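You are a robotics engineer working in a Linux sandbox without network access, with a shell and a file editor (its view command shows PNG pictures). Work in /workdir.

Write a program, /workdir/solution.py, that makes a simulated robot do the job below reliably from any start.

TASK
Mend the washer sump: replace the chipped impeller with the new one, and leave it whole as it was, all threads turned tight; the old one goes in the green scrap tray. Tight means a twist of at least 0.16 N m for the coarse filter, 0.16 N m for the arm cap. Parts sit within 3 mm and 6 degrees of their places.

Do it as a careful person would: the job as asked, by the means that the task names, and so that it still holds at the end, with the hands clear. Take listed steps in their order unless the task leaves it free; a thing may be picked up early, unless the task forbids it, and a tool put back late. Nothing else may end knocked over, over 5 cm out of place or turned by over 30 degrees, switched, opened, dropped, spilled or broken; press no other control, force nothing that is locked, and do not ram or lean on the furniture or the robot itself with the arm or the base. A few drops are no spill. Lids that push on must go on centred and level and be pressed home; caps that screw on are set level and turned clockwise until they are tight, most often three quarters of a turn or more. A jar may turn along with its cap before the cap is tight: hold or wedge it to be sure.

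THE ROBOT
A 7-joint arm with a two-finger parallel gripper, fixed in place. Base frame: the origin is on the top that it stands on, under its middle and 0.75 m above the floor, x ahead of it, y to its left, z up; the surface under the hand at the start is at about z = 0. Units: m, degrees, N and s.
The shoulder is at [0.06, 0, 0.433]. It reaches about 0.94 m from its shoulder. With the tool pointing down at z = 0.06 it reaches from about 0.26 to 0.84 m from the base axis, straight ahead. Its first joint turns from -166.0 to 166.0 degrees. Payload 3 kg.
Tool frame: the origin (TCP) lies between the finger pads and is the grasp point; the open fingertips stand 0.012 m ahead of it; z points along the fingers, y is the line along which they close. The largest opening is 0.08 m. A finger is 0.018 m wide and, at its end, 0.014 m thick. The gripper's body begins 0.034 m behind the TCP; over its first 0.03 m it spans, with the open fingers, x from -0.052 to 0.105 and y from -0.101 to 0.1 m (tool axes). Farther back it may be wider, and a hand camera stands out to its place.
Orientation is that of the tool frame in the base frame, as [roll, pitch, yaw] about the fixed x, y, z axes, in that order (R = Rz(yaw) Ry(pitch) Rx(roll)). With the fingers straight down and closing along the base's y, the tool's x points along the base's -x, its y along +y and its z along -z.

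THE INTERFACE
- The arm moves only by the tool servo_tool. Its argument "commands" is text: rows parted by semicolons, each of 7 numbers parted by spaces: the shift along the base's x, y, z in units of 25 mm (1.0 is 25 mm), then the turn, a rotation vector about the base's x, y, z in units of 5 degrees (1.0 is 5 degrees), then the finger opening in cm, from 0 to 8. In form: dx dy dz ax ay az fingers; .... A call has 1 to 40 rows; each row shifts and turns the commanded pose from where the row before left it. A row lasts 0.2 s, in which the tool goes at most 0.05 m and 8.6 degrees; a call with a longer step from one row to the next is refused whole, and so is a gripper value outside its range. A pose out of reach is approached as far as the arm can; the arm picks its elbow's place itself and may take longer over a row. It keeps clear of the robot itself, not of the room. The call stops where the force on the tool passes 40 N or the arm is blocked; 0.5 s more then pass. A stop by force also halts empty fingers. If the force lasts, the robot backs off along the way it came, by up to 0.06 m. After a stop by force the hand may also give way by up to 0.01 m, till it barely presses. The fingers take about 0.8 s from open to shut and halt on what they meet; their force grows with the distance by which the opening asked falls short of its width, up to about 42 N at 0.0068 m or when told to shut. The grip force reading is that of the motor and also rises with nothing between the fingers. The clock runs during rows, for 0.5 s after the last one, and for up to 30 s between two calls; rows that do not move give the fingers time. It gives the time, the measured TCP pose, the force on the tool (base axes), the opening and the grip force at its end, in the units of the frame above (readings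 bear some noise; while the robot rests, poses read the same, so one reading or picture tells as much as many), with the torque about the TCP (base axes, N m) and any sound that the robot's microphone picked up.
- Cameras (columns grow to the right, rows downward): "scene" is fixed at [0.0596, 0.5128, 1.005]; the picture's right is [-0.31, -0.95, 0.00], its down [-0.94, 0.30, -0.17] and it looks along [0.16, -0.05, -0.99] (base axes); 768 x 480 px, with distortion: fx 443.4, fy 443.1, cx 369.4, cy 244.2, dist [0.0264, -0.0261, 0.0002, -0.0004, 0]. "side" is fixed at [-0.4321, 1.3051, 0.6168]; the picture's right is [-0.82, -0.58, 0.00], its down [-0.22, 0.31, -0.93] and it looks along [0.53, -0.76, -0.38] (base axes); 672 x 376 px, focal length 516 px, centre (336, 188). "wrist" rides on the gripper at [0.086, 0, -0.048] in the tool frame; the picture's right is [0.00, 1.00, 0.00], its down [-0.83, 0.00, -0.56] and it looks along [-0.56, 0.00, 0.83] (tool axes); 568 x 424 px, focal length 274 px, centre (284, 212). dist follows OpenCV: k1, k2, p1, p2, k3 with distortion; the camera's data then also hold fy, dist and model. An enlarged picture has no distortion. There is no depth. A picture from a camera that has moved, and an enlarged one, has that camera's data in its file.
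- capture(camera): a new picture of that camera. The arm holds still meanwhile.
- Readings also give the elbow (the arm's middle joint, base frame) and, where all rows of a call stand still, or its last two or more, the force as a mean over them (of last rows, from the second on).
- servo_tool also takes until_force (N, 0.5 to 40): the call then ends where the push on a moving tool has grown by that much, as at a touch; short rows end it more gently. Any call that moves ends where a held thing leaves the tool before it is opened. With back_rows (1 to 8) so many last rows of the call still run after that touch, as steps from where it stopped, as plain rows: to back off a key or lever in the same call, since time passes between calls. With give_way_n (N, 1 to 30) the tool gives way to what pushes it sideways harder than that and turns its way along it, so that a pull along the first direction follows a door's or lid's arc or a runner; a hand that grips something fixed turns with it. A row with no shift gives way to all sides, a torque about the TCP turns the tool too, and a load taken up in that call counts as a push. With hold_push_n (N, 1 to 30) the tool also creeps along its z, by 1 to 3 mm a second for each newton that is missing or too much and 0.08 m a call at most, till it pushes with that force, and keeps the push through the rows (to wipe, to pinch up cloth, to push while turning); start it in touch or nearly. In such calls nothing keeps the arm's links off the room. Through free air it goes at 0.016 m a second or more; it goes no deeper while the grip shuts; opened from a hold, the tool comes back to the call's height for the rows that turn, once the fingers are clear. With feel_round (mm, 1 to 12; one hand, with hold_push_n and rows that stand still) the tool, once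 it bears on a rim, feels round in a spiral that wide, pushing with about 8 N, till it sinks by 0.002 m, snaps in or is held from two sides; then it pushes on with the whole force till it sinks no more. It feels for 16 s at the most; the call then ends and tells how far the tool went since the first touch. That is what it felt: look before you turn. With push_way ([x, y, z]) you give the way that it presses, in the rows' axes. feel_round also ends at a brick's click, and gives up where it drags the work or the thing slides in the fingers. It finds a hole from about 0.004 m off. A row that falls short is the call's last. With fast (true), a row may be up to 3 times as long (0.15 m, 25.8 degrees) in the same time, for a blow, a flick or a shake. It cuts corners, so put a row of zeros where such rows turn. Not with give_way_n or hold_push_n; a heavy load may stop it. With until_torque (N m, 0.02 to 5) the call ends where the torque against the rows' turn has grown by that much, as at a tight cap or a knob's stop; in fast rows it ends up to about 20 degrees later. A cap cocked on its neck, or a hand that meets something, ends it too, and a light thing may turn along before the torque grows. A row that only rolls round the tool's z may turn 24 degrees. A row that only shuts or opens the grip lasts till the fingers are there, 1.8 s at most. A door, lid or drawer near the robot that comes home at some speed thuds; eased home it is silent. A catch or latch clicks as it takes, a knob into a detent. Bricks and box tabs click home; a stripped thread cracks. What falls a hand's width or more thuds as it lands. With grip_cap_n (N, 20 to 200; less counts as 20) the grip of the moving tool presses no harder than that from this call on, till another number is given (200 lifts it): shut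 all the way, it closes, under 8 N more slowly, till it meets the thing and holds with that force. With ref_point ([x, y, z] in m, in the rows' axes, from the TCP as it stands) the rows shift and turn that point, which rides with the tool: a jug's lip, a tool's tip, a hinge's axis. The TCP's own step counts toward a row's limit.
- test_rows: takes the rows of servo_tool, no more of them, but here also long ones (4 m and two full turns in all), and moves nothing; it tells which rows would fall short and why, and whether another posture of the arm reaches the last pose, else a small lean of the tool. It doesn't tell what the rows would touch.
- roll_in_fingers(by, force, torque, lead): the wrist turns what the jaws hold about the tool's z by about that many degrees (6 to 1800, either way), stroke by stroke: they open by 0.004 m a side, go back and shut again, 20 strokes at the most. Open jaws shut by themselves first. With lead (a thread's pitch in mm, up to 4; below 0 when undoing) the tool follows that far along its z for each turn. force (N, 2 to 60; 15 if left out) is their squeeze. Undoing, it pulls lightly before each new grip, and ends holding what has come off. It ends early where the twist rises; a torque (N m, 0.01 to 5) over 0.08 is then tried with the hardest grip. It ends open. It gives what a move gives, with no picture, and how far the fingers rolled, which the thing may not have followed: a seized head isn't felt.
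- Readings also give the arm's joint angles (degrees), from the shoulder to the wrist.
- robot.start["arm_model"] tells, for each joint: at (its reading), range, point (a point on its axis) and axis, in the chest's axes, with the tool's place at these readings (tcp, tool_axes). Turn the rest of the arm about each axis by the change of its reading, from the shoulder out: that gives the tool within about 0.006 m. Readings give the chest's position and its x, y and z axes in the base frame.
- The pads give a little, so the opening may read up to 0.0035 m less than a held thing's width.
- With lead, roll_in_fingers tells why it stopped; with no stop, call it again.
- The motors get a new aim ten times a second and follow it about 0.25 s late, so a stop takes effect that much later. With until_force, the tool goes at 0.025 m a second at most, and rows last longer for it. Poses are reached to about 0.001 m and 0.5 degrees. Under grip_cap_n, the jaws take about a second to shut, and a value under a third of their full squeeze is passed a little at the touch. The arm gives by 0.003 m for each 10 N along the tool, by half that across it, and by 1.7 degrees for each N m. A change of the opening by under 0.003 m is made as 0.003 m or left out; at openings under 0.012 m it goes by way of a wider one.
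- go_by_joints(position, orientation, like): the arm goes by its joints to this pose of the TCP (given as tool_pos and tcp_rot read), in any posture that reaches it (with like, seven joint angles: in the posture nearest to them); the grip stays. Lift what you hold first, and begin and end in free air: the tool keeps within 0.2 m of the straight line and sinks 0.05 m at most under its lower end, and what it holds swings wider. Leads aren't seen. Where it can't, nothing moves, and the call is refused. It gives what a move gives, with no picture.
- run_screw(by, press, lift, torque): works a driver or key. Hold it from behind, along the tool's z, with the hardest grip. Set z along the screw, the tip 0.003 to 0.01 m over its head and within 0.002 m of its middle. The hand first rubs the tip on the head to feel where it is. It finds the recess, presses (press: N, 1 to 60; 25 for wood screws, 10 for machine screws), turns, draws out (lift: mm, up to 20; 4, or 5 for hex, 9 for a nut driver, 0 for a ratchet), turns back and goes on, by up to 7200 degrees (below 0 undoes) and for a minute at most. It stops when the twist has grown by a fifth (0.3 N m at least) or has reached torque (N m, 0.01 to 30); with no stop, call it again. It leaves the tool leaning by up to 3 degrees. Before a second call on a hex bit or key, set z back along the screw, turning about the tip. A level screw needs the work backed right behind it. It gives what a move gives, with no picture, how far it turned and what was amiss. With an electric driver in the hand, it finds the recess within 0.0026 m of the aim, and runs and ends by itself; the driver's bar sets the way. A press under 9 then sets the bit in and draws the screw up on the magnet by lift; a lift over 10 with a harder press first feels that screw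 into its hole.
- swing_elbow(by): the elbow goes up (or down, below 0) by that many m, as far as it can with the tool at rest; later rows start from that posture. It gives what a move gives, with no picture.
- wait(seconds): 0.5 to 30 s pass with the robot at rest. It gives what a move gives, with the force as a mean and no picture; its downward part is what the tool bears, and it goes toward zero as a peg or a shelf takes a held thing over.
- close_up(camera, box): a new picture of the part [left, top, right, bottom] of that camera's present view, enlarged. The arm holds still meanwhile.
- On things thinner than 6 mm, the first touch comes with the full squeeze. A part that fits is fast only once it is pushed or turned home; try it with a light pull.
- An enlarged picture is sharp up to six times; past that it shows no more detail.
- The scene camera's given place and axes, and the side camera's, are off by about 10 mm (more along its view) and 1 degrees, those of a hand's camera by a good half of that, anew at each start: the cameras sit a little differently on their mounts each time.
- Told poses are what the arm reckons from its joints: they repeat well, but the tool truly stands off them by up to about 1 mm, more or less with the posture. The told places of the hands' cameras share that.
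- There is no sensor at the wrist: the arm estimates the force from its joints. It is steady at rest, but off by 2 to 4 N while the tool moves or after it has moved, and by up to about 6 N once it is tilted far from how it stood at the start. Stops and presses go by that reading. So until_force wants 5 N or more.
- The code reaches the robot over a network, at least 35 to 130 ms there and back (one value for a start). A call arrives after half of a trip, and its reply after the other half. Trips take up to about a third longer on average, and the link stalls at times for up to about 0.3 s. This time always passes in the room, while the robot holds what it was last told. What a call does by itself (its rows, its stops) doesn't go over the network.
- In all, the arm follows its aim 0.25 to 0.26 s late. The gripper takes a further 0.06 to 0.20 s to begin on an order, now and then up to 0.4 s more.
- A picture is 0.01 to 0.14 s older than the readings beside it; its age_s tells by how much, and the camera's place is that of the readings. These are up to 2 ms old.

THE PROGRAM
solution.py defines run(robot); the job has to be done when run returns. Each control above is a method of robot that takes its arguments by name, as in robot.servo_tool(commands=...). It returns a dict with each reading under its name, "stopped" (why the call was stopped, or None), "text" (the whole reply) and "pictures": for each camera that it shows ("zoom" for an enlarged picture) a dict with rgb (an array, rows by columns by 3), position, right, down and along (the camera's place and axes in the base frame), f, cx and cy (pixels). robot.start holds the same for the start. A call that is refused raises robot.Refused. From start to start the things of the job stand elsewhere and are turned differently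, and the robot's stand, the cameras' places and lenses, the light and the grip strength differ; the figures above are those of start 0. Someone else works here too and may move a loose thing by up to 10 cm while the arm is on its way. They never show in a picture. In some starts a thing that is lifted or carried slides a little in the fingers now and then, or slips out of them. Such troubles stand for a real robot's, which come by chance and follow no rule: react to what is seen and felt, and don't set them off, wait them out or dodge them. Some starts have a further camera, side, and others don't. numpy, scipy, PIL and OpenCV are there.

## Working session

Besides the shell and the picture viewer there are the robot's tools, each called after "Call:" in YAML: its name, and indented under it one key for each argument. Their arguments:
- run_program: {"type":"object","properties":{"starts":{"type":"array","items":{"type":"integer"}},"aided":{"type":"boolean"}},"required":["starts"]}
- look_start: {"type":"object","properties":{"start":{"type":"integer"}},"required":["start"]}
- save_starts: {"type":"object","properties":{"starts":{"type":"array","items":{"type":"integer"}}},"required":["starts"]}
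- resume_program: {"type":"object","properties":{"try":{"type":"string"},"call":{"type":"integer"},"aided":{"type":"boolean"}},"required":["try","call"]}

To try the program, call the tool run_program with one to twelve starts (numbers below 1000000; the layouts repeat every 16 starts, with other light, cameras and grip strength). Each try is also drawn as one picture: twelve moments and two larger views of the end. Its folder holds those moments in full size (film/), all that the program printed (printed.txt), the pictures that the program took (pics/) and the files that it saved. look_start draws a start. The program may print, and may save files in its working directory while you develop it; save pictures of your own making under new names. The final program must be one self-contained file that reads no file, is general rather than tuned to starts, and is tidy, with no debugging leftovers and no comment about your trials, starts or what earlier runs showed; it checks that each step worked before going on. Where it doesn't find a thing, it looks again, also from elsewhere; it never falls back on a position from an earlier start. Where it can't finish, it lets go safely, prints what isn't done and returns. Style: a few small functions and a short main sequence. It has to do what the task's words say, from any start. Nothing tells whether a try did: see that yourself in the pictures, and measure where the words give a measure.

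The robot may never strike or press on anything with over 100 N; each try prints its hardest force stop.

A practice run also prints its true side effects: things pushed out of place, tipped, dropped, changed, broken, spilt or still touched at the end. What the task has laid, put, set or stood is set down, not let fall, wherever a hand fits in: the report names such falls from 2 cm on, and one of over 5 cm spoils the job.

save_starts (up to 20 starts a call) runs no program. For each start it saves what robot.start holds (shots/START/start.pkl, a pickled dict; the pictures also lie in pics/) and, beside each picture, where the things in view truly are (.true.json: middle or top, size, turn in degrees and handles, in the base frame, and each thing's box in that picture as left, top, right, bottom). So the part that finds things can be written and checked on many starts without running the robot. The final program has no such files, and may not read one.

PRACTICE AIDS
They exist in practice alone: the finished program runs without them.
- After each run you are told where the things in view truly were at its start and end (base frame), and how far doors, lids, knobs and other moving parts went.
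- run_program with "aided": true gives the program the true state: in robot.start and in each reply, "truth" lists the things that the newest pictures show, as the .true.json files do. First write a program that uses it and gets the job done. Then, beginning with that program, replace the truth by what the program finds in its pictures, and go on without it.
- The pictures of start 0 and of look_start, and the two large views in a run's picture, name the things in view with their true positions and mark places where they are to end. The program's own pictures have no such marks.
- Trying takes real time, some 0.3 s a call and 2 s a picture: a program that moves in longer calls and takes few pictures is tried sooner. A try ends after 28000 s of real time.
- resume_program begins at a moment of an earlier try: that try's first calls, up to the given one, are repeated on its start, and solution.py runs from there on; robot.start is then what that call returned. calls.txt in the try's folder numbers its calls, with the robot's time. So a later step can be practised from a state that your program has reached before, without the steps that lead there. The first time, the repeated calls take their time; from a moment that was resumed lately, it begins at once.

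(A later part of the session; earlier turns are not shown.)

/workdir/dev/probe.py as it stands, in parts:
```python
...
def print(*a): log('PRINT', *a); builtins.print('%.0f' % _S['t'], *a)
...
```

Call:
run_program:
  starts: [106,107,108,109,110,111,112,113,114,115]

```text
start 106: the program ran to its end; ended at 506 s after 195 calls; force stops 0; side effects: dw sump was pushed out of place; picture: runs/025_start106/film.png
truly, at the start (base frame, m): new impeller middle [0.514, 0.309, 0.025], turned 18.0 degrees; flat sieve middle [0.472, 0.019, 0.08], turned -135.0 degrees; fine filter middle [0.443, 0.042, 0.053], turned -135.0 degrees; bearing ring middle [0.418, -0.035, 0.085], turned -135.0 degrees; spray arm middle [0.418, -0.035, 0.107], turned -135.0 degrees; coarse filter middle [0.443, 0.042, 0.06], turned -135.0 degrees; arm cap middle [0.418, -0.035, 0.125], turned -135.0 degrees; scrap tray top [0.666, 0.178, 0.016], turned -135.0 degrees
truly, at the end (base frame, m): new impeller middle [0.514, 0.309, 0.025], turned 18.0 degrees; flat sieve middle [0.31, -0.202, 0.024], turned -75.0 degrees; fine filter middle [0.345, 0.273, 0.029], turned -135.0 degrees; bearing ring middle [0.471, 0.402, 0.013], turned -135.0 degrees; spray arm middle [0.352, 0.422, 0.009], turned -135.0 degrees; pump cover middle [0.41, 0.156, 0.046], turned -103.0 degrees; coarse filter middle [0.415, 0.345, 0.036], turned 46.0 degrees; arm cap middle [0.521, 0.451, 0.009], turned 44.0 degrees; scrap tray top [0.666, 0.178, 0.016], turned -135.0 degrees; washer sump middle [0.397, 0.086, 0.07], turned -100.0 degrees; dishwasher sump board middle [0.521, -0.03, 0.006], turned -135.0 degrees; green scrap tray middle [0.666, 0.178, 0.023], turned -135.0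 degrees; leaflet middle [0.632, -0.141, 0.145], turned -135.0 degrees
Trying again: the pump cover slipped out of the fingers
Trying again: the fingers met something on the way to the pump cover
Trying again: the fingers met something on the way to the pump cover
Trying again: the fingers met something on the way to the pump cover
Trying again: the fingers met something on the way to the pump cover
Trying again: the fingers met something on the way to the pump cover
Trying again: the fingers met something on the way to the pump cover
Trying again: the fingers met something on the way to the pump cover
Trying again: the fingers met something on the way to the pump cover
Trying again: the fingers met something on the way to the pump cover
Not done: take off the pump cover; put the chipped impeller in the tray; fit the new impeller; fit the pump cover; fit the flat sieve; fit the fine filter; fit the coarse filter; fit the bearing ring; fit the spray arm; fit the arm cap; see that the chipped impeller is still in the tray

start 107: the program ran to its end; ended at 781 s after 289 calls; force stops 0; side effects: none; picture: runs/025_start107/film.png
truly, at the start (base frame, m): new impeller middle [0.535, 0.306, 0.025], turned 67.0 degrees; flat sieve middle [0.472, 0.019, 0.08], turned -135.0 degrees; fine filter middle [0.443, 0.042, 0.053], turned -135.0 degrees; bearing ring middle [0.418, -0.035, 0.085], turned -135.0 degrees; spray arm middle [0.418, -0.035, 0.107], turned -135.0 degrees; coarse filter middle [0.443, 0.042, 0.06], turned -135.0 degrees; arm cap middle [0.418, -0.035, 0.125], turned -135.0 degrees; scrap tray top [0.666, 0.178, 0.016], turned -135.0 degrees
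truly, at the end (base frame, m): new impeller middle [0.522, 0.069, 0.033], turned 45.0 degrees; flat sieve middle [0.471, 0.019, 0.08], turned -135.0 degrees; fine filter middle [0.443, 0.041, 0.053], turned -135.0 degrees; bearing ring middle [0.418, -0.035, 0.085], turned -174.0 degrees; spray arm middle [0.417, -0.036, 0.107], turned -135.0 degrees; coarse filter middle [0.443, 0.041, 0.06], turned 31.0 degrees; arm cap middle [0.417, -0.035, 0.125], turned 49.0 degrees; chipped impeller middle [0.666, 0.178, 0.029], turned -119.0 degrees; scrap tray top [0.666, 0.178, 0.016], turned -135.0 degrees; green scrap tray middle [0.666, 0.178, 0.023], turned -135.0 degrees; washer sump middle [0.471, 0.019, 0.07], turned -135.0 degrees; dishwasher sump board middle [0.521, -0.03, 0.006], turned -135.0 degrees; leaflet middle [0.632, -0.141, 0.145], turned -135.0 degrees; red tea towel middle [0.774, 0.461, 0.032], its own corners [[0.833, 0.586, 0.001], [0.741, 0.454, 0.001], [0.771, 0.391, 0.007], [0.833, 0.496, 0.065]], 14% lying open
The sump is mended.

start 108: the program ran to its end; ended at 780 s after 276 calls; force stops 0; side effects: none; picture: runs/025_start108/film.png
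truly, at the start (base frame, m): new impeller middle [0.543, 0.189, 0.025], turned 175.0 degrees; flat sieve middle [0.472, 0.019, 0.08], turned -135.0 degrees; fine filter middle [0.443, 0.042, 0.053], turned -135.0 degrees; bearing ring middle [0.418, -0.035, 0.085], turned -135.0 degrees; spray arm middle [0.418, -0.035, 0.107], turned -135.0 degrees; coarse filter middle [0.443, 0.042, 0.06], turned -135.0 degrees; arm cap middle [0.418, -0.035, 0.125], turned -135.0 degrees; scrap tray top [0.666, 0.178, 0.016], turned -135.0 degrees
truly, at the end (base frame, m): new impeller middle [0.523, 0.069, 0.033], turned 105.0 degrees; flat sieve middle [0.472, 0.018, 0.08], turned -135.0 degrees; fine filter middle [0.444, 0.04, 0.053], turned -135.0 degrees; bearing ring middle [0.418, -0.036, 0.085], turned -165.0 degrees; spray arm middle [0.418, -0.036, 0.107], turned -135.0 degrees; coarse filter middle [0.443, 0.041, 0.06], turned 31.0 degrees; arm cap middle [0.418, -0.036, 0.125], turned 48.0 degrees; chipped impeller middle [0.667, 0.178, 0.029], turned -135.0 degrees; scrap tray top [0.666, 0.178, 0.016], turned -135.0 degrees; green scrap tray middle [0.666, 0.178, 0.023], turned -135.0 degrees; washer sump middle [0.472, 0.018, 0.07], turned -135.0 degrees; dishwasher sump board middle [0.521, -0.031, 0.006], turned -135.0 degrees; leaflet middle [0.632, -0.141, 0.145], turned -135.0 degrees; red tea towel middle [0.774, 0.461, 0.032], its own corners [[0.833, 0.586, 0.001], [0.742, 0.453, 0.001], [0.771, 0.39, 0.007], [0.833, 0.496, 0.065]], 14% lying open
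The sump is mended.

start 109: the program ran to its end; ended at 794 s after 293 calls; force stops 0; side effects: none; picture: runs/025_start109/film.png
truly, at the start (base frame, m): new impeller middle [0.458, 0.226, 0.025], turned 101.0 degrees; flat sieve middle [0.472, 0.019, 0.08], turned -135.0 degrees; fine filter middle [0.443, 0.042, 0.053], turned -135.0 degrees; bearing ring middle [0.418, -0.035, 0.085], turned -135.0 degrees; spray arm middle [0.418, -0.035, 0.107], turned -135.0 degrees; coarse filter middle [0.443, 0.042, 0.06], turned -135.0 degrees; arm cap middle [0.418, -0.035, 0.125], turned -135.0 degrees; scrap tray top [0.666, 0.178, 0.016], turned -135.0 degrees; leaflet middle [0.632, -0.141, 0.145], turned -135.0 degrees; washer sump middle [0.472, 0.019, 0.07], turned -135.0 degrees; dishwasher sump board middle [0.521, -0.031, 0.006], turned -135.0 degrees
truly, at the end (base frame, m): new impeller middle [0.522, 0.069, 0.033], turned 104.0 degrees; flat sieve middle [0.471, 0.019, 0.08], turned -136.0 degrees; fine filter middle [0.443, 0.042, 0.053], turned -136.0 degrees; bearing ring middle [0.416, -0.034, 0.085], turned -164.0 degrees; spray arm middle [0.416, -0.034, 0.107], turned -135.0 degrees; coarse filter middle [0.442, 0.042, 0.06], turned 59.0 degrees; arm cap middle [0.416, -0.034, 0.125], turned 43.0 degrees; chipped impeller middle [0.667, 0.179, 0.029], turned -147.0 degrees; scrap tray top [0.666, 0.178, 0.016], turned -135.0 degrees; green scrap tray middle [0.666, 0.178, 0.023], turned -135.0 degrees; washer sump middle [0.47, 0.019, 0.07], turned -136.0 degrees; dishwasher sump board middle [0.521, -0.031, 0.006], turned -135.0 degrees; leaflet middle [0.632, -0.141, 0.145], turned -135.0 degrees; red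 tea towel middle [0.774, 0.461, 0.032], its own corners [[0.833, 0.586, 0.001], [0.742, 0.453, 0.001], [0.771, 0.39, 0.007], [0.833, 0.496, 0.065]], 14% lying open
Trying again: the coarse filter slipped out of the fingers
The sump is mended.

start 110: the program ran to its end; ended at 815 s after 303 calls; force stops 0; side effects: none; picture: runs/025_start110/film.png
truly, at the start (base frame, m): new impeller middle [0.167, 0.566, 0.025], turned -18.0 degrees; flat sieve middle [0.32, 0.347, 0.08], turned -90.0 degrees; fine filter middle [0.284, 0.343, 0.053], turned -90.0 degrees; bearing ring middle [0.32, 0.271, 0.085], turned -90.0 degrees; spray arm middle [0.32, 0.271, 0.107], turned -90.0 degrees; coarse filter middle [0.284, 0.343, 0.06], turned -90.0 degrees; arm cap middle [0.32, 0.271, 0.125], turned -90.0 degrees; scrap tray top [0.345, 0.597, 0.016], turned -90.0 degrees; leaflet middle [0.547, 0.347, 0.145], turned -90.0 degrees; washer sump middle [0.32, 0.347, 0.07], turned -90.0 degrees; dishwasher sump board middle [0.39, 0.347, 0.006], turned -90.0 degrees
truly, at the end (base frame, m): new impeller middle [0.32, 0.418, 0.033], turned -30.0 degrees; flat sieve middle [0.32, 0.347, 0.08], turned -90.0 degrees; fine filter middle [0.284, 0.343, 0.053], turned -91.0 degrees; bearing ring middle [0.32, 0.271, 0.085], turned -121.0 degrees; spray arm middle [0.319, 0.27, 0.107], turned -90.0 degrees; coarse filter middle [0.284, 0.342, 0.06], turned 91.0 degrees; arm cap middle [0.319, 0.27, 0.125], turned 70.0 degrees; chipped impeller middle [0.346, 0.597, 0.029], turned -90.0 degrees; scrap tray top [0.345, 0.597, 0.016], turned -90.0 degrees; green scrap tray middle [0.345, 0.597, 0.023], turned -90.0 degrees; washer sump middle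 [0.32, 0.346, 0.07], turned -90.0 degrees; dishwasher sump board middle [0.39, 0.347, 0.006], turned -90.0 degrees; leaflet middle [0.547, 0.347, 0.145], turned -90.0 degrees; red tea towel middle [0.221, 0.874, 0.032], its own corners [[0.174, 1.004, 0.001], [0.203, 0.845, 0.001], [0.269, 0.821, 0.007], [0.238, 0.94, 0.065]], 14% lying open
Trying again: the arm cap did not screw down
The sump is mended.

start 111: the program ran to its end; ended at 808 s after 294 calls; force stops 0; side effects: none; picture: runs/025_start111/film.png
truly, at the start (base frame, m): new impeller middle [0.12, 0.591, 0.021], turned -65.0 degrees; flat sieve middle [0.32, 0.347, 0.08], turned -90.0 degrees; fine filter middle [0.284, 0.343, 0.053], turned -90.0 degrees; bearing ring middle [0.32, 0.271, 0.085], turned -90.0 degrees; spray arm middle [0.32, 0.271, 0.107], turned -90.0 degrees; coarse filter middle [0.284, 0.343, 0.06], turned -90.0 degrees; arm cap middle [0.32, 0.271, 0.125], turned -90.0 degrees; scrap tray top [0.31, 0.602, 0.016], turned -83.0 degrees; leaflet middle [0.547, 0.347, 0.145], turned -90.0 degrees; washer sump middle [0.32, 0.347, 0.07], turned -90.0 degrees; dishwasher sump board middle [0.39, 0.347, 0.006], turned -90.0 degrees
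truly, at the end (base frame, m): new impeller middle [0.319, 0.418, 0.033], turned -91.0 degrees; flat sieve middle [0.318, 0.346, 0.08], turned -91.0 degrees; fine filter middle [0.282, 0.343, 0.053], turned -91.0 degrees; bearing ring middle [0.317, 0.271, 0.085], turned -120.0 degrees; spray arm middle [0.318, 0.27, 0.107], turned -90.0 degrees; coarse filter middle [0.282, 0.343, 0.06], turned 74.0 degrees; arm cap middle [0.318, 0.27, 0.125], turned 76.0 degrees; chipped impeller middle [0.311, 0.603, 0.029], turned -91.0 degrees; scrap tray top [0.31, 0.602, 0.016], turned -83.0 degrees; green scrap tray middle [0.31, 0.602, 0.023], turned -83.0 degrees; washer sump middle [0.318, 0.346, 0.07], turned -90.0 degrees; red tea towel middle [0.221, 0.874, 0.032], its own corners [[0.174, 1.004, 0.001], [0.203, 0.845, 0.001], [0.269, 0.821, 0.007], [0.238, 0.94, 0.065]], 14% lying open; dishwasher sump board middle [0.39, 0.347, 0.006], turned -90.0 degrees; leaflet middle [0.547, 0.347, 0.145], turned -90.0 degrees
Trying again: the fingers met something on the way to the spray arm
The sump is mended.

start 112: the program ran to its end; ended at 820 s after 288 calls; force stops 0; side effects: none; picture: runs/025_start112/film.png
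truly, at the start (base frame, m): new impeller middle [0.118, 0.57, 0.02], turned -70.0 degrees; flat sieve middle [0.32, 0.347, 0.08], turned -90.0 degrees; fine filter middle [0.284, 0.343, 0.053], turned -90.0 degrees; bearing ring middle [0.32, 0.271, 0.085], turned -90.0 degrees; spray arm middle [0.32, 0.271, 0.107], turned -90.0 degrees; coarse filter middle [0.284, 0.343, 0.06], turned -90.0 degrees; arm cap middle [0.32, 0.271, 0.125], turned -90.0 degrees; scrap tray top [0.285, 0.605, 0.016], turned 160.0 degrees; leaflet middle [0.547, 0.347, 0.145], turned -90.0 degrees; washer sump middle [0.32, 0.347, 0.07], turned -90.0 degrees; dishwasher sump board middle [0.39, 0.347, 0.006], turned -90.0 degrees; green scrap tray middle [0.285, 0.605, 0.023], turned 160.0 degrees
truly, at the end (base frame, m): new impeller middle [0.32, 0.419, 0.033], turned 150.0 degrees; flat sieve middle [0.32, 0.347, 0.08], turned -90.0 degrees; fine filter middle [0.284, 0.343, 0.053], turned -86.0 degrees; bearing ring middle [0.32, 0.271, 0.085], turned -90.0 degrees; spray arm middle [0.32, 0.271, 0.107], turned -90.0 degrees; coarse filter middle [0.284, 0.343, 0.06], turned 90.0 degrees; arm cap middle [0.32, 0.271, 0.125], turned 60.0 degrees; chipped impeller middle [0.285, 0.606, 0.029], turned -91.0 degrees; scrap tray top [0.285, 0.605, 0.016], turned 160.0 degrees; green scrap tray middle [0.285, 0.605, 0.023], turned 160.0 degrees; washer sump middle [0.32, 0.347, 0.07], turned -90.0 degrees; red tea towel middle [0.221, 0.874, 0.032], its own corners [[0.174, 1.004, 0.001], [0.203, 0.845, 0.001], [0.269, 0.821, 0.007], [0.238, 0.94, 0.065]], 14% lying open; dishwasher sump board middle [0.39, 0.347, 0.006], turned -90.0 degrees; leaflet middle [0.547, 0.347, 0.145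], turned -90.0 degrees
Trying again: the fine filter slipped out of the fingers
The sump is mended.

start 113: the program ran to its end; ended at 768 s after 277 calls; force stops 0; side effects: none; picture: runs/025_start113/film.png
truly, at the start (base frame, m): new impeller middle [0.226, 0.419, 0.025], turned 60.0 degrees; flat sieve middle [0.32, 0.247, 0.08], turned -90.0 degrees; fine filter middle [0.284, 0.243, 0.053], turned -90.0 degrees; bearing ring middle [0.32, 0.171, 0.085], turned -90.0 degrees; spray arm middle [0.32, 0.171, 0.107], turned -90.0 degrees; coarse filter middle [0.284, 0.243, 0.06], turned -90.0 degrees; arm cap middle [0.32, 0.171, 0.125], turned -90.0 degrees; scrap tray top [0.345, 0.497, 0.016], turned -90.0 degrees; leaflet middle [0.547, 0.247, 0.145], turned -90.0 degrees; washer sump middle [0.32, 0.247, 0.07], turned -90.0 degrees; dishwasher sump board middle [0.39, 0.247, 0.006], turned -90.0 degrees
truly, at the end (base frame, m): new impeller middle [0.32, 0.319, 0.033], turned -30.0 degrees; flat sieve middle [0.319, 0.247, 0.08], turned -90.0 degrees; fine filter middle [0.283, 0.243, 0.053], turned -91.0 degrees; bearing ring middle [0.319, 0.171, 0.085], turned -119.0 degrees; spray arm middle [0.319, 0.17, 0.107], turned -90.0 degrees; coarse filter middle [0.283, 0.243, 0.06], turned 91.0 degrees; arm cap middle [0.319, 0.171, 0.125], turned 61.0 degrees; chipped impeller middle [0.346, 0.498, 0.029], turned -91.0 degrees; scrap tray top [0.345, 0.497, 0.016], turned -90.0 degrees; green scrap tray middle [0.345, 0.497, 0.023], turned -90.0 degrees; washer sump middle [0.319, 0.247, 0.07], turned -90.0 degrees; dishwasher sump board middle [0.39, 0.247, 0.006], turned -90.0 degrees; leaflet middle [0.547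, 0.247, 0.145], turned -90.0 degrees; red tea towel middle [0.221, 0.774, 0.032], its own corners [[0.174, 0.904, 0.001], [0.203, 0.745, 0.001], [0.269, 0.721, 0.007], [0.238, 0.84, 0.065]], 14% lying open
The sump is mended.

start 114: the program ran to its end; ended at 812 s after 303 calls; force stops 0; side effects: none; picture: runs/025_start114/film.png
truly, at the start (base frame, m): new impeller middle [0.535, 0.306, 0.025], turned 15.0 degrees; flat sieve middle [0.472, 0.019, 0.08], turned -135.0 degrees; fine filter middle [0.443, 0.042, 0.053], turned -135.0 degrees; bearing ring middle [0.418, -0.035, 0.085], turned -135.0 degrees; spray arm middle [0.418, -0.035, 0.107], turned -135.0 degrees; coarse filter middle [0.443, 0.042, 0.06], turned -135.0 degrees; arm cap middle [0.418, -0.035, 0.125], turned -135.0 degrees; scrap tray top [0.652, 0.196, 0.016], turned 16.0 degrees
truly, at the end (base frame, m): new impeller middle [0.521, 0.069, 0.033], turned 44.0 degrees; flat sieve middle [0.47, 0.018, 0.08], turned -135.0 degrees; fine filter middle [0.441, 0.041, 0.053], turned -135.0 degrees; bearing ring middle [0.416, -0.035, 0.085], turned -135.0 degrees; spray arm middle [0.416, -0.036, 0.107], turned -135.0 degrees; coarse filter middle [0.441, 0.041, 0.06], turned 45.0 degrees; arm cap middle [0.416, -0.035, 0.125], turned 45.0 degrees; chipped impeller middle [0.652, 0.195, 0.029], turned -134.0 degrees; scrap tray top [0.652, 0.196, 0.016], turned 16.0 degrees; green scrap tray middle [0.652, 0.196, 0.023], turned 16.0 degrees; washer sump middle [0.47, 0.018, 0.07], turned -135.0 degrees; dishwasher sump board middle [0.521, -0.031, 0.006], turned -135.0 degrees; red tea towel middle [0.774, 0.461, 0.032], its own corners [[0.833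, 0.586, 0.001], [0.742, 0.453, 0.001], [0.771, 0.39, 0.007], [0.833, 0.496, 0.065]], 14% lying open; leaflet middle [0.632, -0.141, 0.145], turned -135.0 degrees
Trying again: the arm cap was not seen in the fingers
Trying again: the arm cap was not seen in the fingers
The sump is mended.

start 115: the program ran to its end; ended at 763 s after 275 calls; force stops 0; side effects: none; picture: runs/025_start115/film.png
truly, at the start (base frame, m): new impeller middle [0.514, 0.228, 0.025], turned 162.0 degrees; flat sieve middle [0.472, 0.019, 0.08], turned -135.0 degrees; fine filter middle [0.443, 0.042, 0.053], turned -135.0 degrees; bearing ring middle [0.418, -0.035, 0.085], turned -135.0 degrees; spray arm middle [0.418, -0.035, 0.107], turned -135.0 degrees; coarse filter middle [0.443, 0.042, 0.06], turned -135.0 degrees; arm cap middle [0.418, -0.035, 0.125], turned -135.0 degrees; scrap tray top [0.666, 0.178, 0.016], turned -135.0 degrees; leaflet middle [0.632, -0.141, 0.145], turned -135.0 degrees; washer sump middle [0.472, 0.019, 0.07], turned -135.0 degrees; dishwasher sump board middle [0.521, -0.031, 0.006], turned -135.0 degrees
truly, at the end (base frame, m): new impeller middle [0.522, 0.069, 0.033], turned 165.0 degrees; flat sieve middle [0.472, 0.019, 0.08], turned -135.0 degrees; fine filter middle [0.443, 0.041, 0.053], turned -135.0 degrees; bearing ring middle [0.417, -0.035, 0.085], turned -135.0 degrees; spray arm middle [0.417, -0.036, 0.107], turned -135.0 degrees; coarse filter middle [0.443, 0.041, 0.06], turned 45.0 degrees; arm cap middle [0.417, -0.035, 0.125], turned 31.0 degrees; chipped impeller middle [0.667, 0.179, 0.029], turned -135.0 degrees; scrap tray top [0.666, 0.178, 0.016], turned -135.0 degrees; green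 scrap tray middle [0.666, 0.178, 0.023], turned -135.0 degrees; washer sump middle [0.471, 0.019, 0.07], turned -135.0 degrees; dishwasher sump board middle [0.521, -0.031, 0.006], turned -135.0 degrees; leaflet middle [0.632, -0.141, 0.145], turned -135.0 degrees; red tea towel middle [0.774, 0.461, 0.032], its own corners [[0.833, 0.586, 0.001], [0.742, 0.453, 0.001], [0.771, 0.39, 0.007], [0.833, 0.496, 0.065]], 14% lying open
The sump is mended.
```

View /workdir/runs/025_start106/film.png

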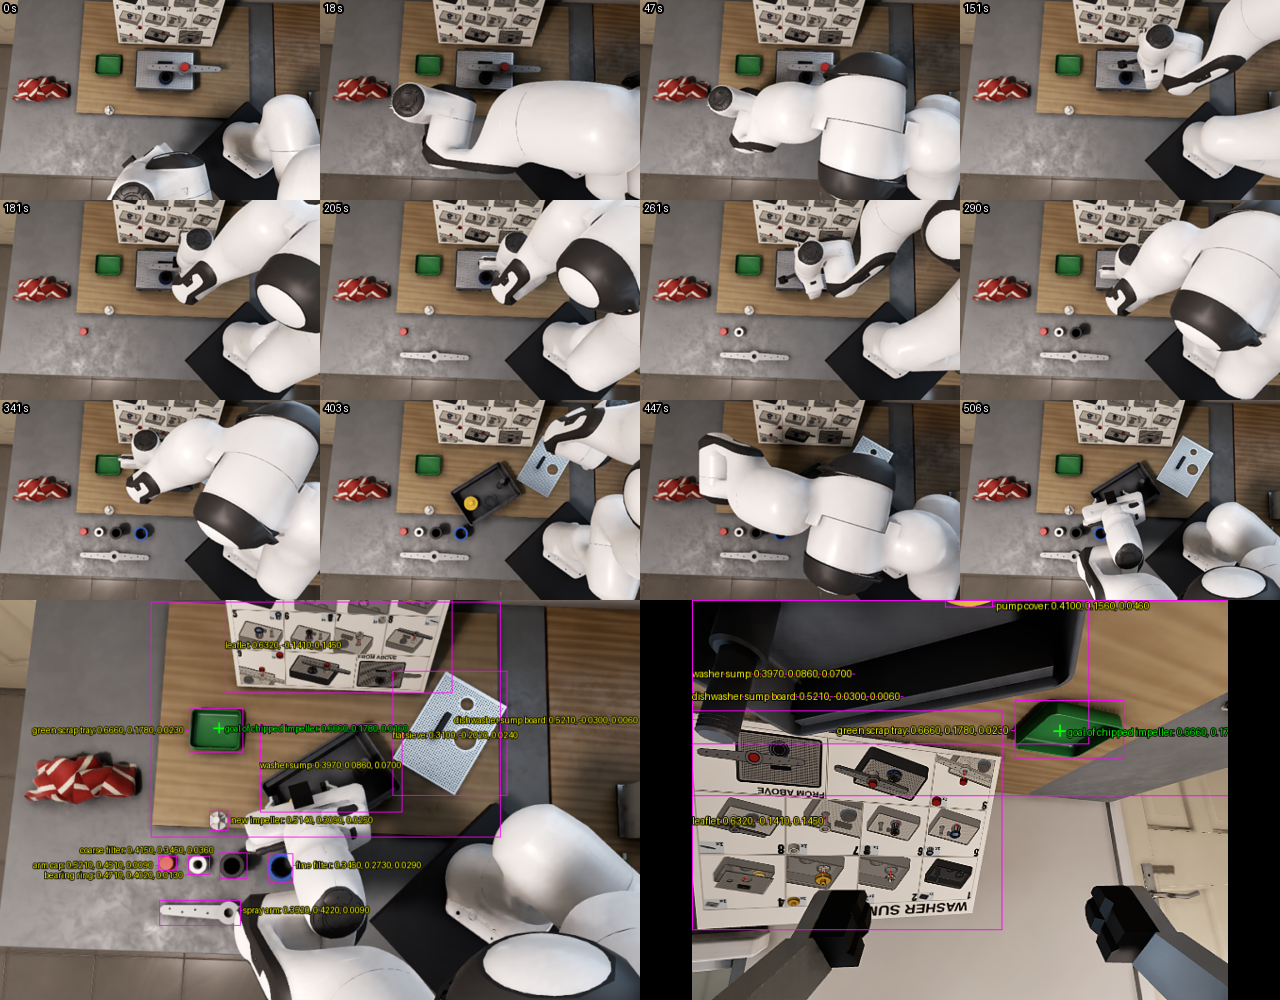

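```bash
cd /workdir; cp solution.py dev/sol_025.py; ls runs/025_start106 runs/025_start106/pics | head -80; sed -n 95,200p runs/025_start106/calls.txt | cut -c1-220
```

```text
runs/025_start106:
calls.txt
film
film.png
pics
printed.txt
solution.py

runs/025_start106/pics:
000_scene.json
000_scene.png
000_side.json
000_side.png
000_wrist.json
000_wrist.png
003_wrist.json
003_wrist.png
004_zoom.json
004_zoom.png
006_zoom.json
006_zoom.png
009_wrist.json
009_wrist.png
011_wrist.json
011_wrist.png
014_wrist.json
014_wrist.png
016_wrist.json
016_wrist.png
019_wrist.json
019_wrist.png
022_wrist.json
022_wrist.png
024_wrist.json
024_wrist.png
027_wrist.json
027_wrist.png
029_wrist.json
029_wrist.png
042_wrist.json
042_wrist.png
048_wrist.json
048_wrist.png
056_wrist.json
056_wrist.png
063_wrist.json
063_wrist.png
071_wrist.json
071_wrist.png
077_wrist.json
077_wrist.png
088_wrist.json
088_wrist.png
094_wrist.json
094_wrist.png
102_wrist.json
102_wrist.png
107_wrist.json
107_wrist.png
115_wrist.json
115_wrist.png
121_wrist.json
121_wrist.png
131_wrist.json
131_wrist.png
133_wrist.json
133_wrist.png
140_wrist.json
140_wrist.png
147_wrist.json
147_wrist.png
149_wrist.json
149_wrist.png
151_wrist.json
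151_wrist.png
153_wrist.json
153_wrist.png
155_wrist.json
155_wrist.png
157_wrist.json
95 317.0 s servo_tool
96 317.0 s capture
97 323.1 s servo_tool
98 324.2 s servo_tool
99 325.6 s servo_tool
100 330.9 s servo_tool
101 331.0 s capture
102 333.9 s servo_tool
103 337.0 s servo_tool
104 338.4 s servo_tool
105 339.5 s servo_tool
106 341.0 s servo_tool
107 343.0 s servo_tool
108 344.7 s servo_tool
109 346.5 s servo_tool
110 346.5 s capture
111 356.5 s servo_tool
112 356.6 s capture
113 359.4 s servo_tool
114 360.9 s servo_tool
115 362.9 s servo_tool
116 369.0 s go_by_joints
117 371.5 s servo_tool
118 371.6 s capture
119 374.4 s servo_tool
120 375.9 s servo_tool
121 377.8 s servo_tool
122 380.5 s go_by_joints
123 383.1 s servo_tool
124 383.1 s capture
125 386.3 s servo_tool
126 386.3 s capture
127 390.1 s servo_tool
128 390.1 s capture
129 393.9 s servo_tool
130 394.0 s capture
131 395.7 s servo_tool
132 395.8 s capture
133 397.7 s servo_tool
134 397.8 s capture
135 402.7 s servo_tool
136 402.8 s capture
137 407.4 s servo_tool
138 407.4 s capture
139 409.8 s servo_tool
140 409.8 s capture
141 412.2 s servo_tool
142 412.2 s capture
143 415.1 s servo_tool
144 416.8 s servo_tool
145 418.8 s servo_tool
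146 424.4 s go_by_joints
147 426.6 s servo_tool
148 426.6 s capture
149 429.6 s servo_tool
150 431.2 s servo_tool
151 433.1 s servo_tool
152 434.6 s go_by_joints
153 436.8 s servo_tool
154 436.8 s capture
155 439.7 s servo_tool
156 441.4 s servo_tool
157 443.3 s servo_tool
158 444.8 s go_by_joints
159 446.5 s servo_tool
160 447.3 s servo_tool
161 449.7 s servo_tool
162 450.5 s servo_tool
163 451.5 s servo_tool
164 453.9 s servo_tool
165 453.9 s capture
166 458.1 s servo_tool
167 462.0 s servo_tool
168 462.1 s capture
169 463.7 s servo_tool
170 465.3 s servo_tool
171 465.3 s capture
172 468.2 s servo_tool
173 469.9 s servo_tool
174 471.8 s servo_tool
175 473.3 s go_by_joints
176 475.5 s servo_tool
177 475.5 s capture
178 478.4 s servo_tool
179 480.2 s servo_tool
180 482.1 s servo_tool
181 483.7 s go_by_joints
182 485.9 s servo_tool
183 485.9 s capture
184 488.8 s servo_tool
185 490.4 s servo_tool
186 492.3 s servo_tool
187 493.8 s go_by_joints
188 496.0 s servo_tool
189 496.0 s capture
190 498.9 s servo_tool
191 500.6 s servo_tool
192 502.5 s servo_tool
193 504.0 s go_by_joints
194 504.7 s servo_tool
195 505.5 s go_by_joints
```

```bash
cd /workdir; python3 - <<'E'
import cv2,numpy as np,glob
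fs=sorted(glob.glob('runs/025_start106/pics/*_wrist.png'))
fs=[f for f in fs if int(f.split('/')[-1][:3])>=107][:12]
ims=[]
for f in fs:
    im=cv2.imread(f); im=(255*(im/255)**.7).astype('u1'); im=cv2.resize(im,(426,318)); cv2.putText(im,f.split('/')[-1][:3],(5,20),0,.7,(0,255,0),2); ims.append(im)
while len(ims)%4: ims.append(ims[0]*0)
cv2.imwrite('pics/v.png',np.vstack([np.hstack(ims[i:i+4]) for i in range(0,len(ims),4)]))
E
cat runs/025_start106/pics/133_wrist.json | head -c 600; ls runs/025_start106/film
```

```text
{"position": [0.3491, 0.2183, 0.1714], "right": [0.7071, 0.7071, 0.0014], "down": [0.584, -0.5851, 0.5627], "along": [0.3986, -0.3971, -0.8267], "f": 273.9, "cx": 284.0, "cy": 212.0, "age_s": 0.049}00_0s.png
01_18s.png
02_47s.png
03_151s.png
04_181s.png
05_205s.png
06_261s.png
07_290s.png
08_341s.png
09_403s.png
10_447s.png
11_506s.png
```

View /workdir/pics/v.png

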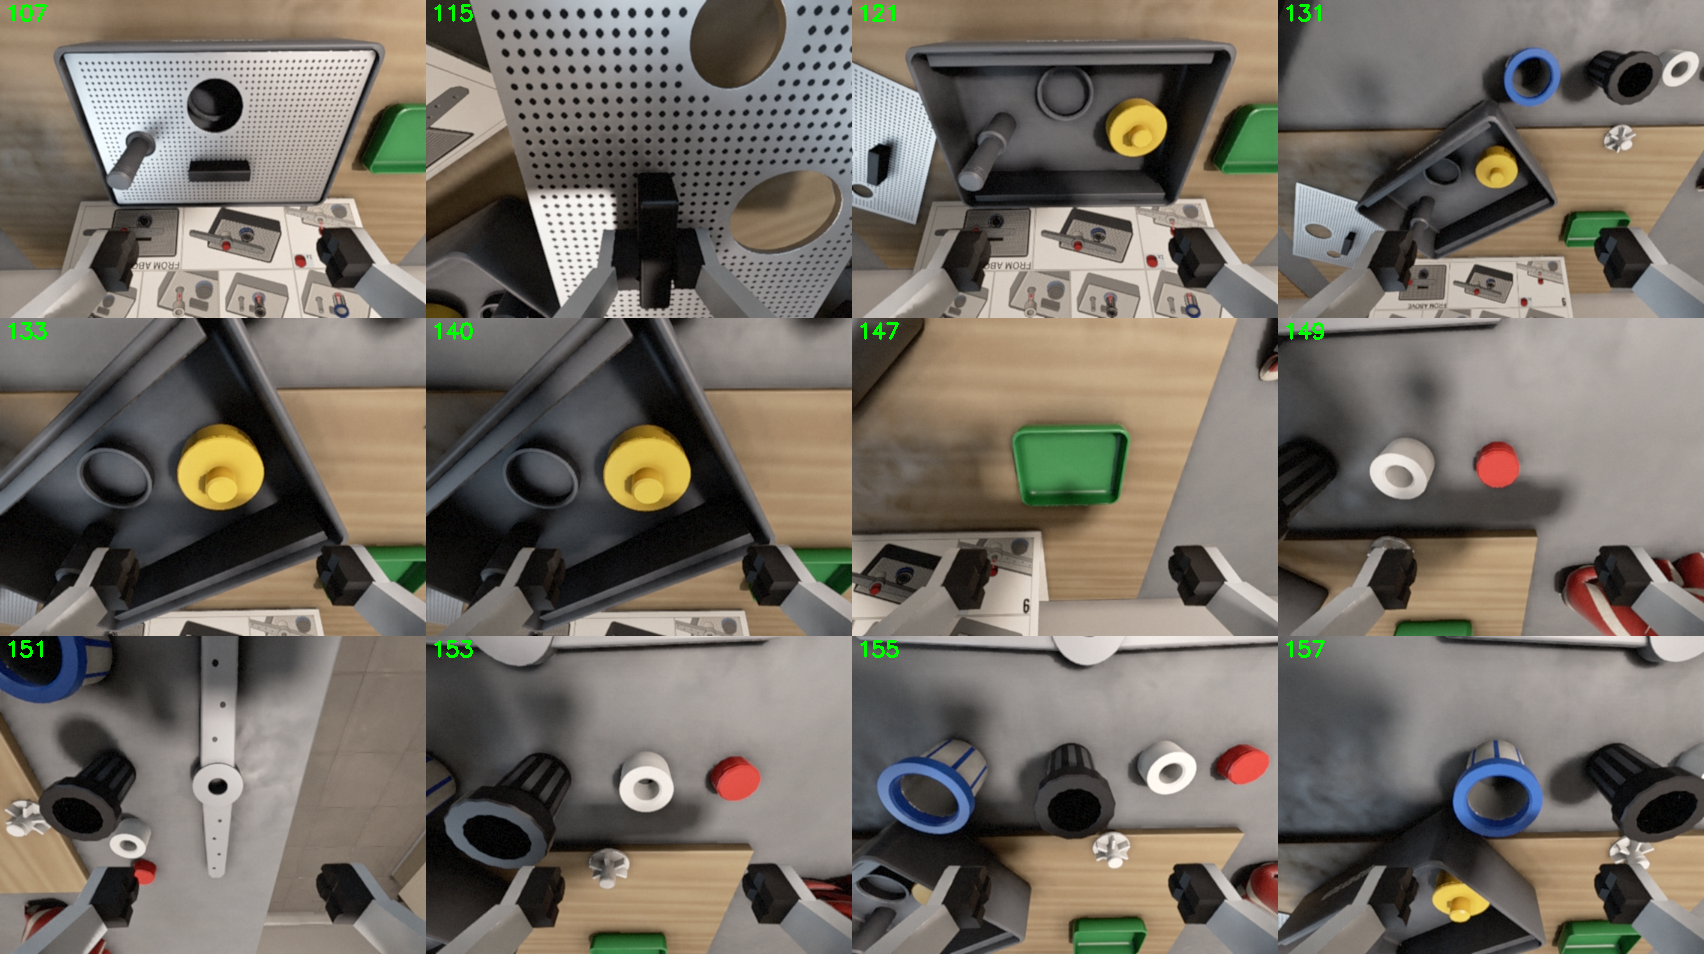

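```bash
cd /workdir; cat > solution.py <<'E'
def run(robot):
    def show(tag, r):
        print(tag, r['t'], r['tool_pos'], r['tcp_rot'], 'F', r['ft_force'], 'T', r['ft_torque'], r['gripper_width'], r['gripper_force'], r['stopped'])
    show('start', robot.start)
    show('wait', robot.wait(seconds=0.5))
    robot.capture(camera='wrist')
    for i in range(5):
        show('up', robot.servo_tool(commands='0 0 0.2 0 0 0 0;0 0 0.2 0 0 0 0;0 0 0 0 0 0 0;0 0 0 0 0 0 0;0 0 0 0 0 0 0'))
        robot.capture(camera='wrist')
    robot.capture(camera='side')
E
```

```text
(no output)
```

Call:
resume_program:
  try: "025_start106"
  call: 104
  aided: true

```text
start 106: the program ran to its end; ended at 347 s after 13 calls; force stops 0; side effects: dw sump was pushed out of place; dw cover is still touched; picture: runs/026_start106/film.png
truly, at the start (base frame, m): new impeller middle [0.514, 0.309, 0.025], turned 18.0 degrees; flat sieve middle [0.472, 0.019, 0.08], turned -135.0 degrees; fine filter middle [0.443, 0.042, 0.053], turned -135.0 degrees; bearing ring middle [0.418, -0.035, 0.085], turned -135.0 degrees; spray arm middle [0.418, -0.035, 0.107], turned -135.0 degrees; coarse filter middle [0.443, 0.042, 0.06], turned -135.0 degrees; arm cap middle [0.418, -0.035, 0.125], turned -135.0 degrees; scrap tray top [0.666, 0.178, 0.016], turned -135.0 degrees
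truly, at the end (base frame, m): new impeller middle [0.514, 0.309, 0.025], turned 18.0 degrees; flat sieve middle [0.31, -0.202, 0.024], turned -75.0 degrees; fine filter middle [0.345, 0.273, 0.029], turned -135.0 degrees; bearing ring middle [0.471, 0.402, 0.013], turned -135.0 degrees; spray arm middle [0.352, 0.422, 0.009], turned -135.0 degrees; pump cover middle [0.525, 0.073, 0.093], turned -135.0 degrees; coarse filter middle [0.415, 0.345, 0.036], turned 46.0 degrees; arm cap middle [0.521, 0.451, 0.009], turned 44.0 degrees; scrap tray top [0.666, 0.178, 0.016], turned -135.0 degrees; washer sump middle [0.472, 0.019, 0.098], turned -135.0 degrees; dishwasher sump board middle [0.521, -0.03, 0.006], turned -135.0 degrees; green scrap tray middle [0.666, 0.178, 0.023], turned -135.0 degrees; leaflet middle [0.632, -0.141, 0.145], turned -135.0 degrees
start 338.4 [0.5223, 0.0711, 0.0637] [-180.0, -0.2, 135.6] F [-0.5, -1.8, 2.6] T [0.11, 0.0, 0.15] 0.0189 39.0 None
wait 339.4 [0.5223, 0.0711, 0.0637] [-180.0, -0.2, 135.6] F [-0.7, -1.7, 2.7] T [0.11, 0.01, 0.14] 0.0189 39.1 None
up 341.0 [0.5219, 0.0708, 0.0706] [179.6, -0.3, 135.6] F [-1.4, -3.5, -10.4] T [0.32, -0.21, 0.03] 0.0189 39.0 None
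up 342.6 [0.5229, 0.071, 0.0805] [179.1, -0.1, 135.6] F [3.0, 0.5, -9.8] T [0.35, -0.22, -0.08] 0.0189 38.8 None
up 344.2 [0.5222, 0.0714, 0.0945] [179.0, -0.2, 135.6] F [-0.6, -1.3, -12.5] T [0.47, -0.26, -0.08] 0.0194 39.0 None
up 345.8 [0.523, 0.0716, 0.1042] [179.5, -0.2, 135.6] F [1.3, -0.4, -11.4] T [0.47, -0.25, -0.1] 0.02 39.0 None
up 347.4 [0.5228, 0.0717, 0.1137] [180.0, -0.1, 135.6] F [-0.4, -0.6, -13.4] T [0.47, -0.51, -0.26] 0.0203 38.6 None
```

```bash
cd /workdir; for s in 106 107 108 113 115; do echo $s; sed -n 92,112p runs/025_start$s/calls.txt | awk '{printf "%s:%s:%s ", $1,$2,substr($4,1,3)}'; echo; done; python3 - <<'E'
import cv2,numpy as np,glob
fs=sorted(glob.glob('runs/026_start106/pics/*.png'))
print(fs[-9:])
fs=fs[-7:]
ims=[]
for f in fs:
    im=cv2.imread(f); im=(255*(im/255)**.6).astype('u1'); im=cv2.resize(im,(568,424)); cv2.putText(im,f.split('/')[-1][:3],(5,20),0,.7,(0,255,0),2); ims.append(im)
ims=ims[:5]+ims[-1:]
cv2.imwrite('pics/v.png',np.vstack([np.hstack(ims[i:i+3]) for i in range(0,len(ims),3)]))
E
```

```text
106
92:310.0:ser 93:311.2:ser 94:313.1:ser 95:317.0:ser 96:317.0:cap 97:323.1:ser 98:324.2:ser 99:325.6:ser 100:330.9:ser 101:331.0:cap 102:333.9:ser 103:337.0:ser 104:338.4:ser 105:339.5:ser 106:341.0:ser 107:343.0:ser 108:344.7:ser 109:346.5:ser 110:346.5:cap 111:356.5:ser 112:356.6:cap 
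107
92:311.4:ser 93:312.6:ser 94:314.5:ser 95:318.2:ser 96:318.3:cap 97:324.3:ser 98:325.9:ser 99:327.3:ser 100:332.6:ser 101:332.7:cap 102:335.6:ser 103:338.8:ser 104:340.1:ser 105:341.2:ser 106:342.5:ser 107:344.8:ser 108:344.9:cap 109:349.2:ser 110:350.8:ser 111:352.0:ser 112:354.7:ser 
108
92:316.6:ser 93:317.8:ser 94:319.8:ser 95:323.6:ser 96:323.7:cap 97:329.8:ser 98:331.0:ser 99:332.6:ser 100:338.1:ser 101:338.2:cap 102:341.2:ser 103:344.5:ser 104:345.7:ser 105:346.9:ser 106:348.3:ser 107:350.5:ser 108:350.7:cap 109:355.0:ser 110:356.2:ser 111:357.5:ser 112:360.4:ser 
113
92:316.0:ser 93:317.1:ser 94:319.0:ser 95:322.4:ser 96:322.4:cap 97:327.1:ser 98:328.2:ser 99:329.7:ser 100:333.6:ser 101:333.7:cap 102:336.5:ser 103:339.7:ser 104:341.0:ser 105:342.2:ser 106:343.3:ser 107:345.6:ser 108:345.7:cap 109:349.8:ser 110:350.9:ser 111:352.2:ser 112:354.9:ser 
115
92:317.1:ser 93:319.0:ser 94:322.8:ser 95:322.9:cap 96:329.0:ser 97:330.2:ser 98:331.6:ser 99:337.0:ser 100:337.1:cap 101:340.0:ser 102:343.1:ser 103:344.3:ser 104:345.5:ser 105:346.6:ser 106:348.9:ser 107:349.0:cap 108:353.2:ser 109:354.6:ser 110:355.8:ser 111:358.6:ser 112:358.7:cap 
['runs/026_start106/pics/127_wrist.png', 'runs/026_start106/pics/130_wrist.png', 'runs/026_start106/pics/132_wrist.png', 'runs/026_start106/pics/134_wrist.png', 'runs/026_start106/pics/136_wrist.png', 'runs/026_start106/pics/138_wrist.png', 'runs/026_start106/pics/139_side.png']
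```

View /workdir/pics/v.png

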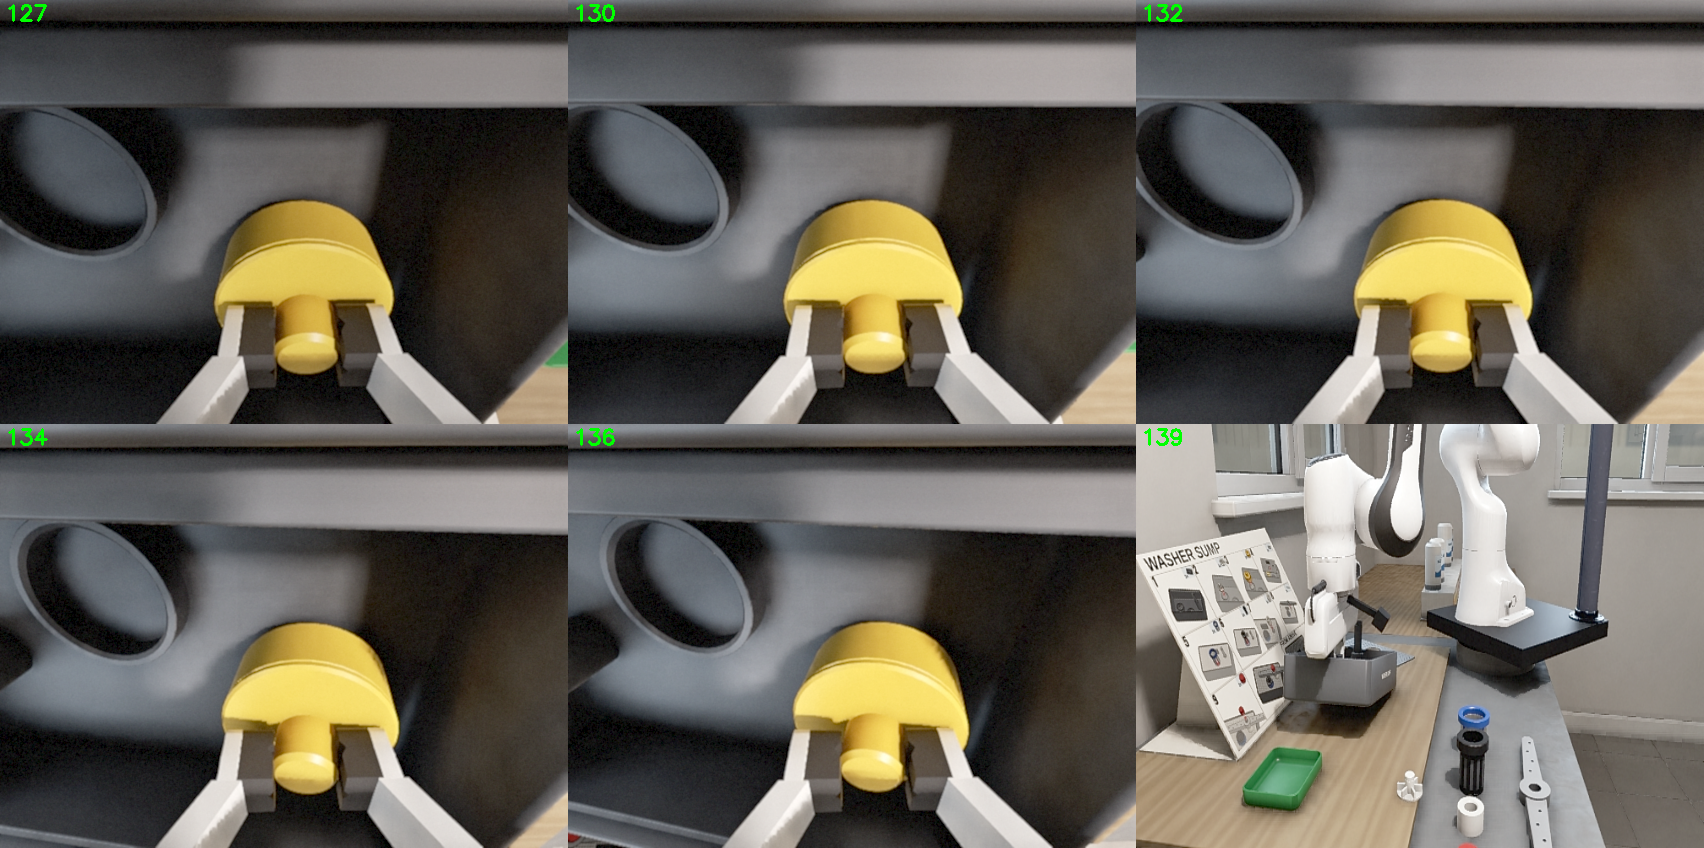

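```bash
cd /workdir; cat > solution.py <<'E'
def run(robot):
    def show(tag, r):
        print(tag, r['t'], r['tool_pos'], r['tcp_rot'], 'F', r['ft_force'], 'T', r['ft_torque'], r['gripper_width'], r['stopped'], [l for l in r['text'].splitlines() if 'sound' in l], [(t['name'][:6], t.get('centre'), t.get('yaw')) for t in r.get('truth', []) if 'cover' in t['name'] or 'washer sump' == t['name']])
    show('start', robot.start)
    show('cap', robot.capture(camera='wrist'))
    for i in range(10):
        show('up', robot.servo_tool(commands='0 0 0.05 0 0 0 0;0 0 0 0 0 0 0;0 0 0 0 0 0 0;0 0 0 0 0 0 0'))
    show('cap', robot.capture(camera='wrist'))
    for i in range(13):
        show('down', robot.servo_tool(commands='0 0 -0.05 0 0 0 0;0 0 0 0 0 0 0;0 0 0 0 0 0 0;0 0 0 0 0 0 0'))
    show('cap', robot.capture(camera='wrist'))
    for i in range(10):
        show('up', robot.servo_tool(commands='0 0 0.05 0 0 0 0;0 0 0 0 0 0 0;0 0 0 0 0 0 0;0 0 0 0 0 0 0'))
E
```

```text
(no output)
```

Call:
resume_program:
  try: "025_start107"
  call: 104
  aided: true

```text
start 107: the program crashed; ended at 340 s after 1 calls; force stops 0; side effects: dw cover is still touched; picture: runs/027_start107/film.png
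truly, at the start (base frame, m): new impeller middle [0.535, 0.306, 0.025], turned 67.0 degrees; flat sieve middle [0.472, 0.019, 0.08], turned -135.0 degrees; fine filter middle [0.443, 0.042, 0.053], turned -135.0 degrees; bearing ring middle [0.418, -0.035, 0.085], turned -135.0 degrees; spray arm middle [0.418, -0.035, 0.107], turned -135.0 degrees; coarse filter middle [0.443, 0.042, 0.06], turned -135.0 degrees; arm cap middle [0.418, -0.035, 0.125], turned -135.0 degrees; scrap tray top [0.666, 0.178, 0.016], turned -135.0 degrees
truly, at the end (base frame, m): new impeller middle [0.535, 0.306, 0.025], turned 67.0 degrees; flat sieve middle [0.31, -0.199, 0.024], turned -75.0 degrees; fine filter middle [0.343, 0.273, 0.029], turned -135.0 degrees; bearing ring middle [0.471, 0.401, 0.013], turned -144.0 degrees; spray arm middle [0.351, 0.422, 0.009], turned -135.0 degrees; pump cover middle [0.523, 0.07, 0.045], turned -135.0 degrees; coarse filter middle [0.415, 0.344, 0.036], turned 46.0 degrees; arm cap middle [0.52, 0.452, 0.009], turned 46.0 degrees; scrap tray top [0.666, 0.178, 0.016], turned -135.0 degrees; washer sump middle [0.472, 0.019, 0.07], turned -135.0 degrees; dishwasher sump board middle [0.521, -0.03, 0.006], turned -135.0 degrees; green scrap tray middle [0.666, 0.178, 0.023], turned -135.0 degrees; leaflet middle [0.632, -0.141, 0.145], turned -135.0 degrees
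start 340.1 [0.5226, 0.0702, 0.0642] [-179.9, 0.0, 135.3] F [1.5, 0.8, 0.2] T [-0.32, 0.39, 0.14] 0.0186 None [] [('washer', [0.472, 0.019, 0.07], -135.0)]
Traceback (most recent call last):
  File "solution.py", line 5, in run
    show('cap', robot.capture(camera='wrist'))
    ~~~~^^^^^^^^^^^^^^^^^^^^^^^^^^^^^^^^^^^^^^
  File "solution.py", line 3, in show
    print(tag, r['t'], r['tool_pos'], r['tcp_rot'], 'F', r['ft_force'], 'T', r['ft_torque'], r['gripper_width'], r['stopped'], [l for l in r['text'].splitlines() if 'sound' in l], [(t['name'][:6], t.get('centre'), t.get('yaw')) for t in r.get('truth', []) if 'cover' in t['name'] or 'washer sump' == t['name']])
               ~^^^^^
KeyError: 't'
```

```bash
cd /workdir; cat > solution.py <<'E'
def run(robot):
    def show(tag, r):
        print(tag, r['tool_pos'], 'F', r['ft_force'], r['stopped'] or '', [l for l in r['text'].splitlines() if 'sound' in l] or '')
    show('start', robot.start)
    for i in range(9):
        show('up', robot.servo_tool(commands='0 0 0.05 0 0 0 0;0 0 0 0 0 0 0;0 0 0 0 0 0 0;0 0 0 0 0 0 0'))
    for i in range(14):
        show('down', robot.servo_tool(commands='0 0 -0.05 0 0 0 0;0 0 0 0 0 0 0;0 0 0 0 0 0 0;0 0 0 0 0 0 0'))
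    for i in range(12):
        show('up', robot.servo_tool(commands='0 0 0.05 0 0 0 0;0 0 0 0 0 0 0;0 0 0 0 0 0 0;0 0 0 0 0 0 0'))
E
```

```text
(no output)
```

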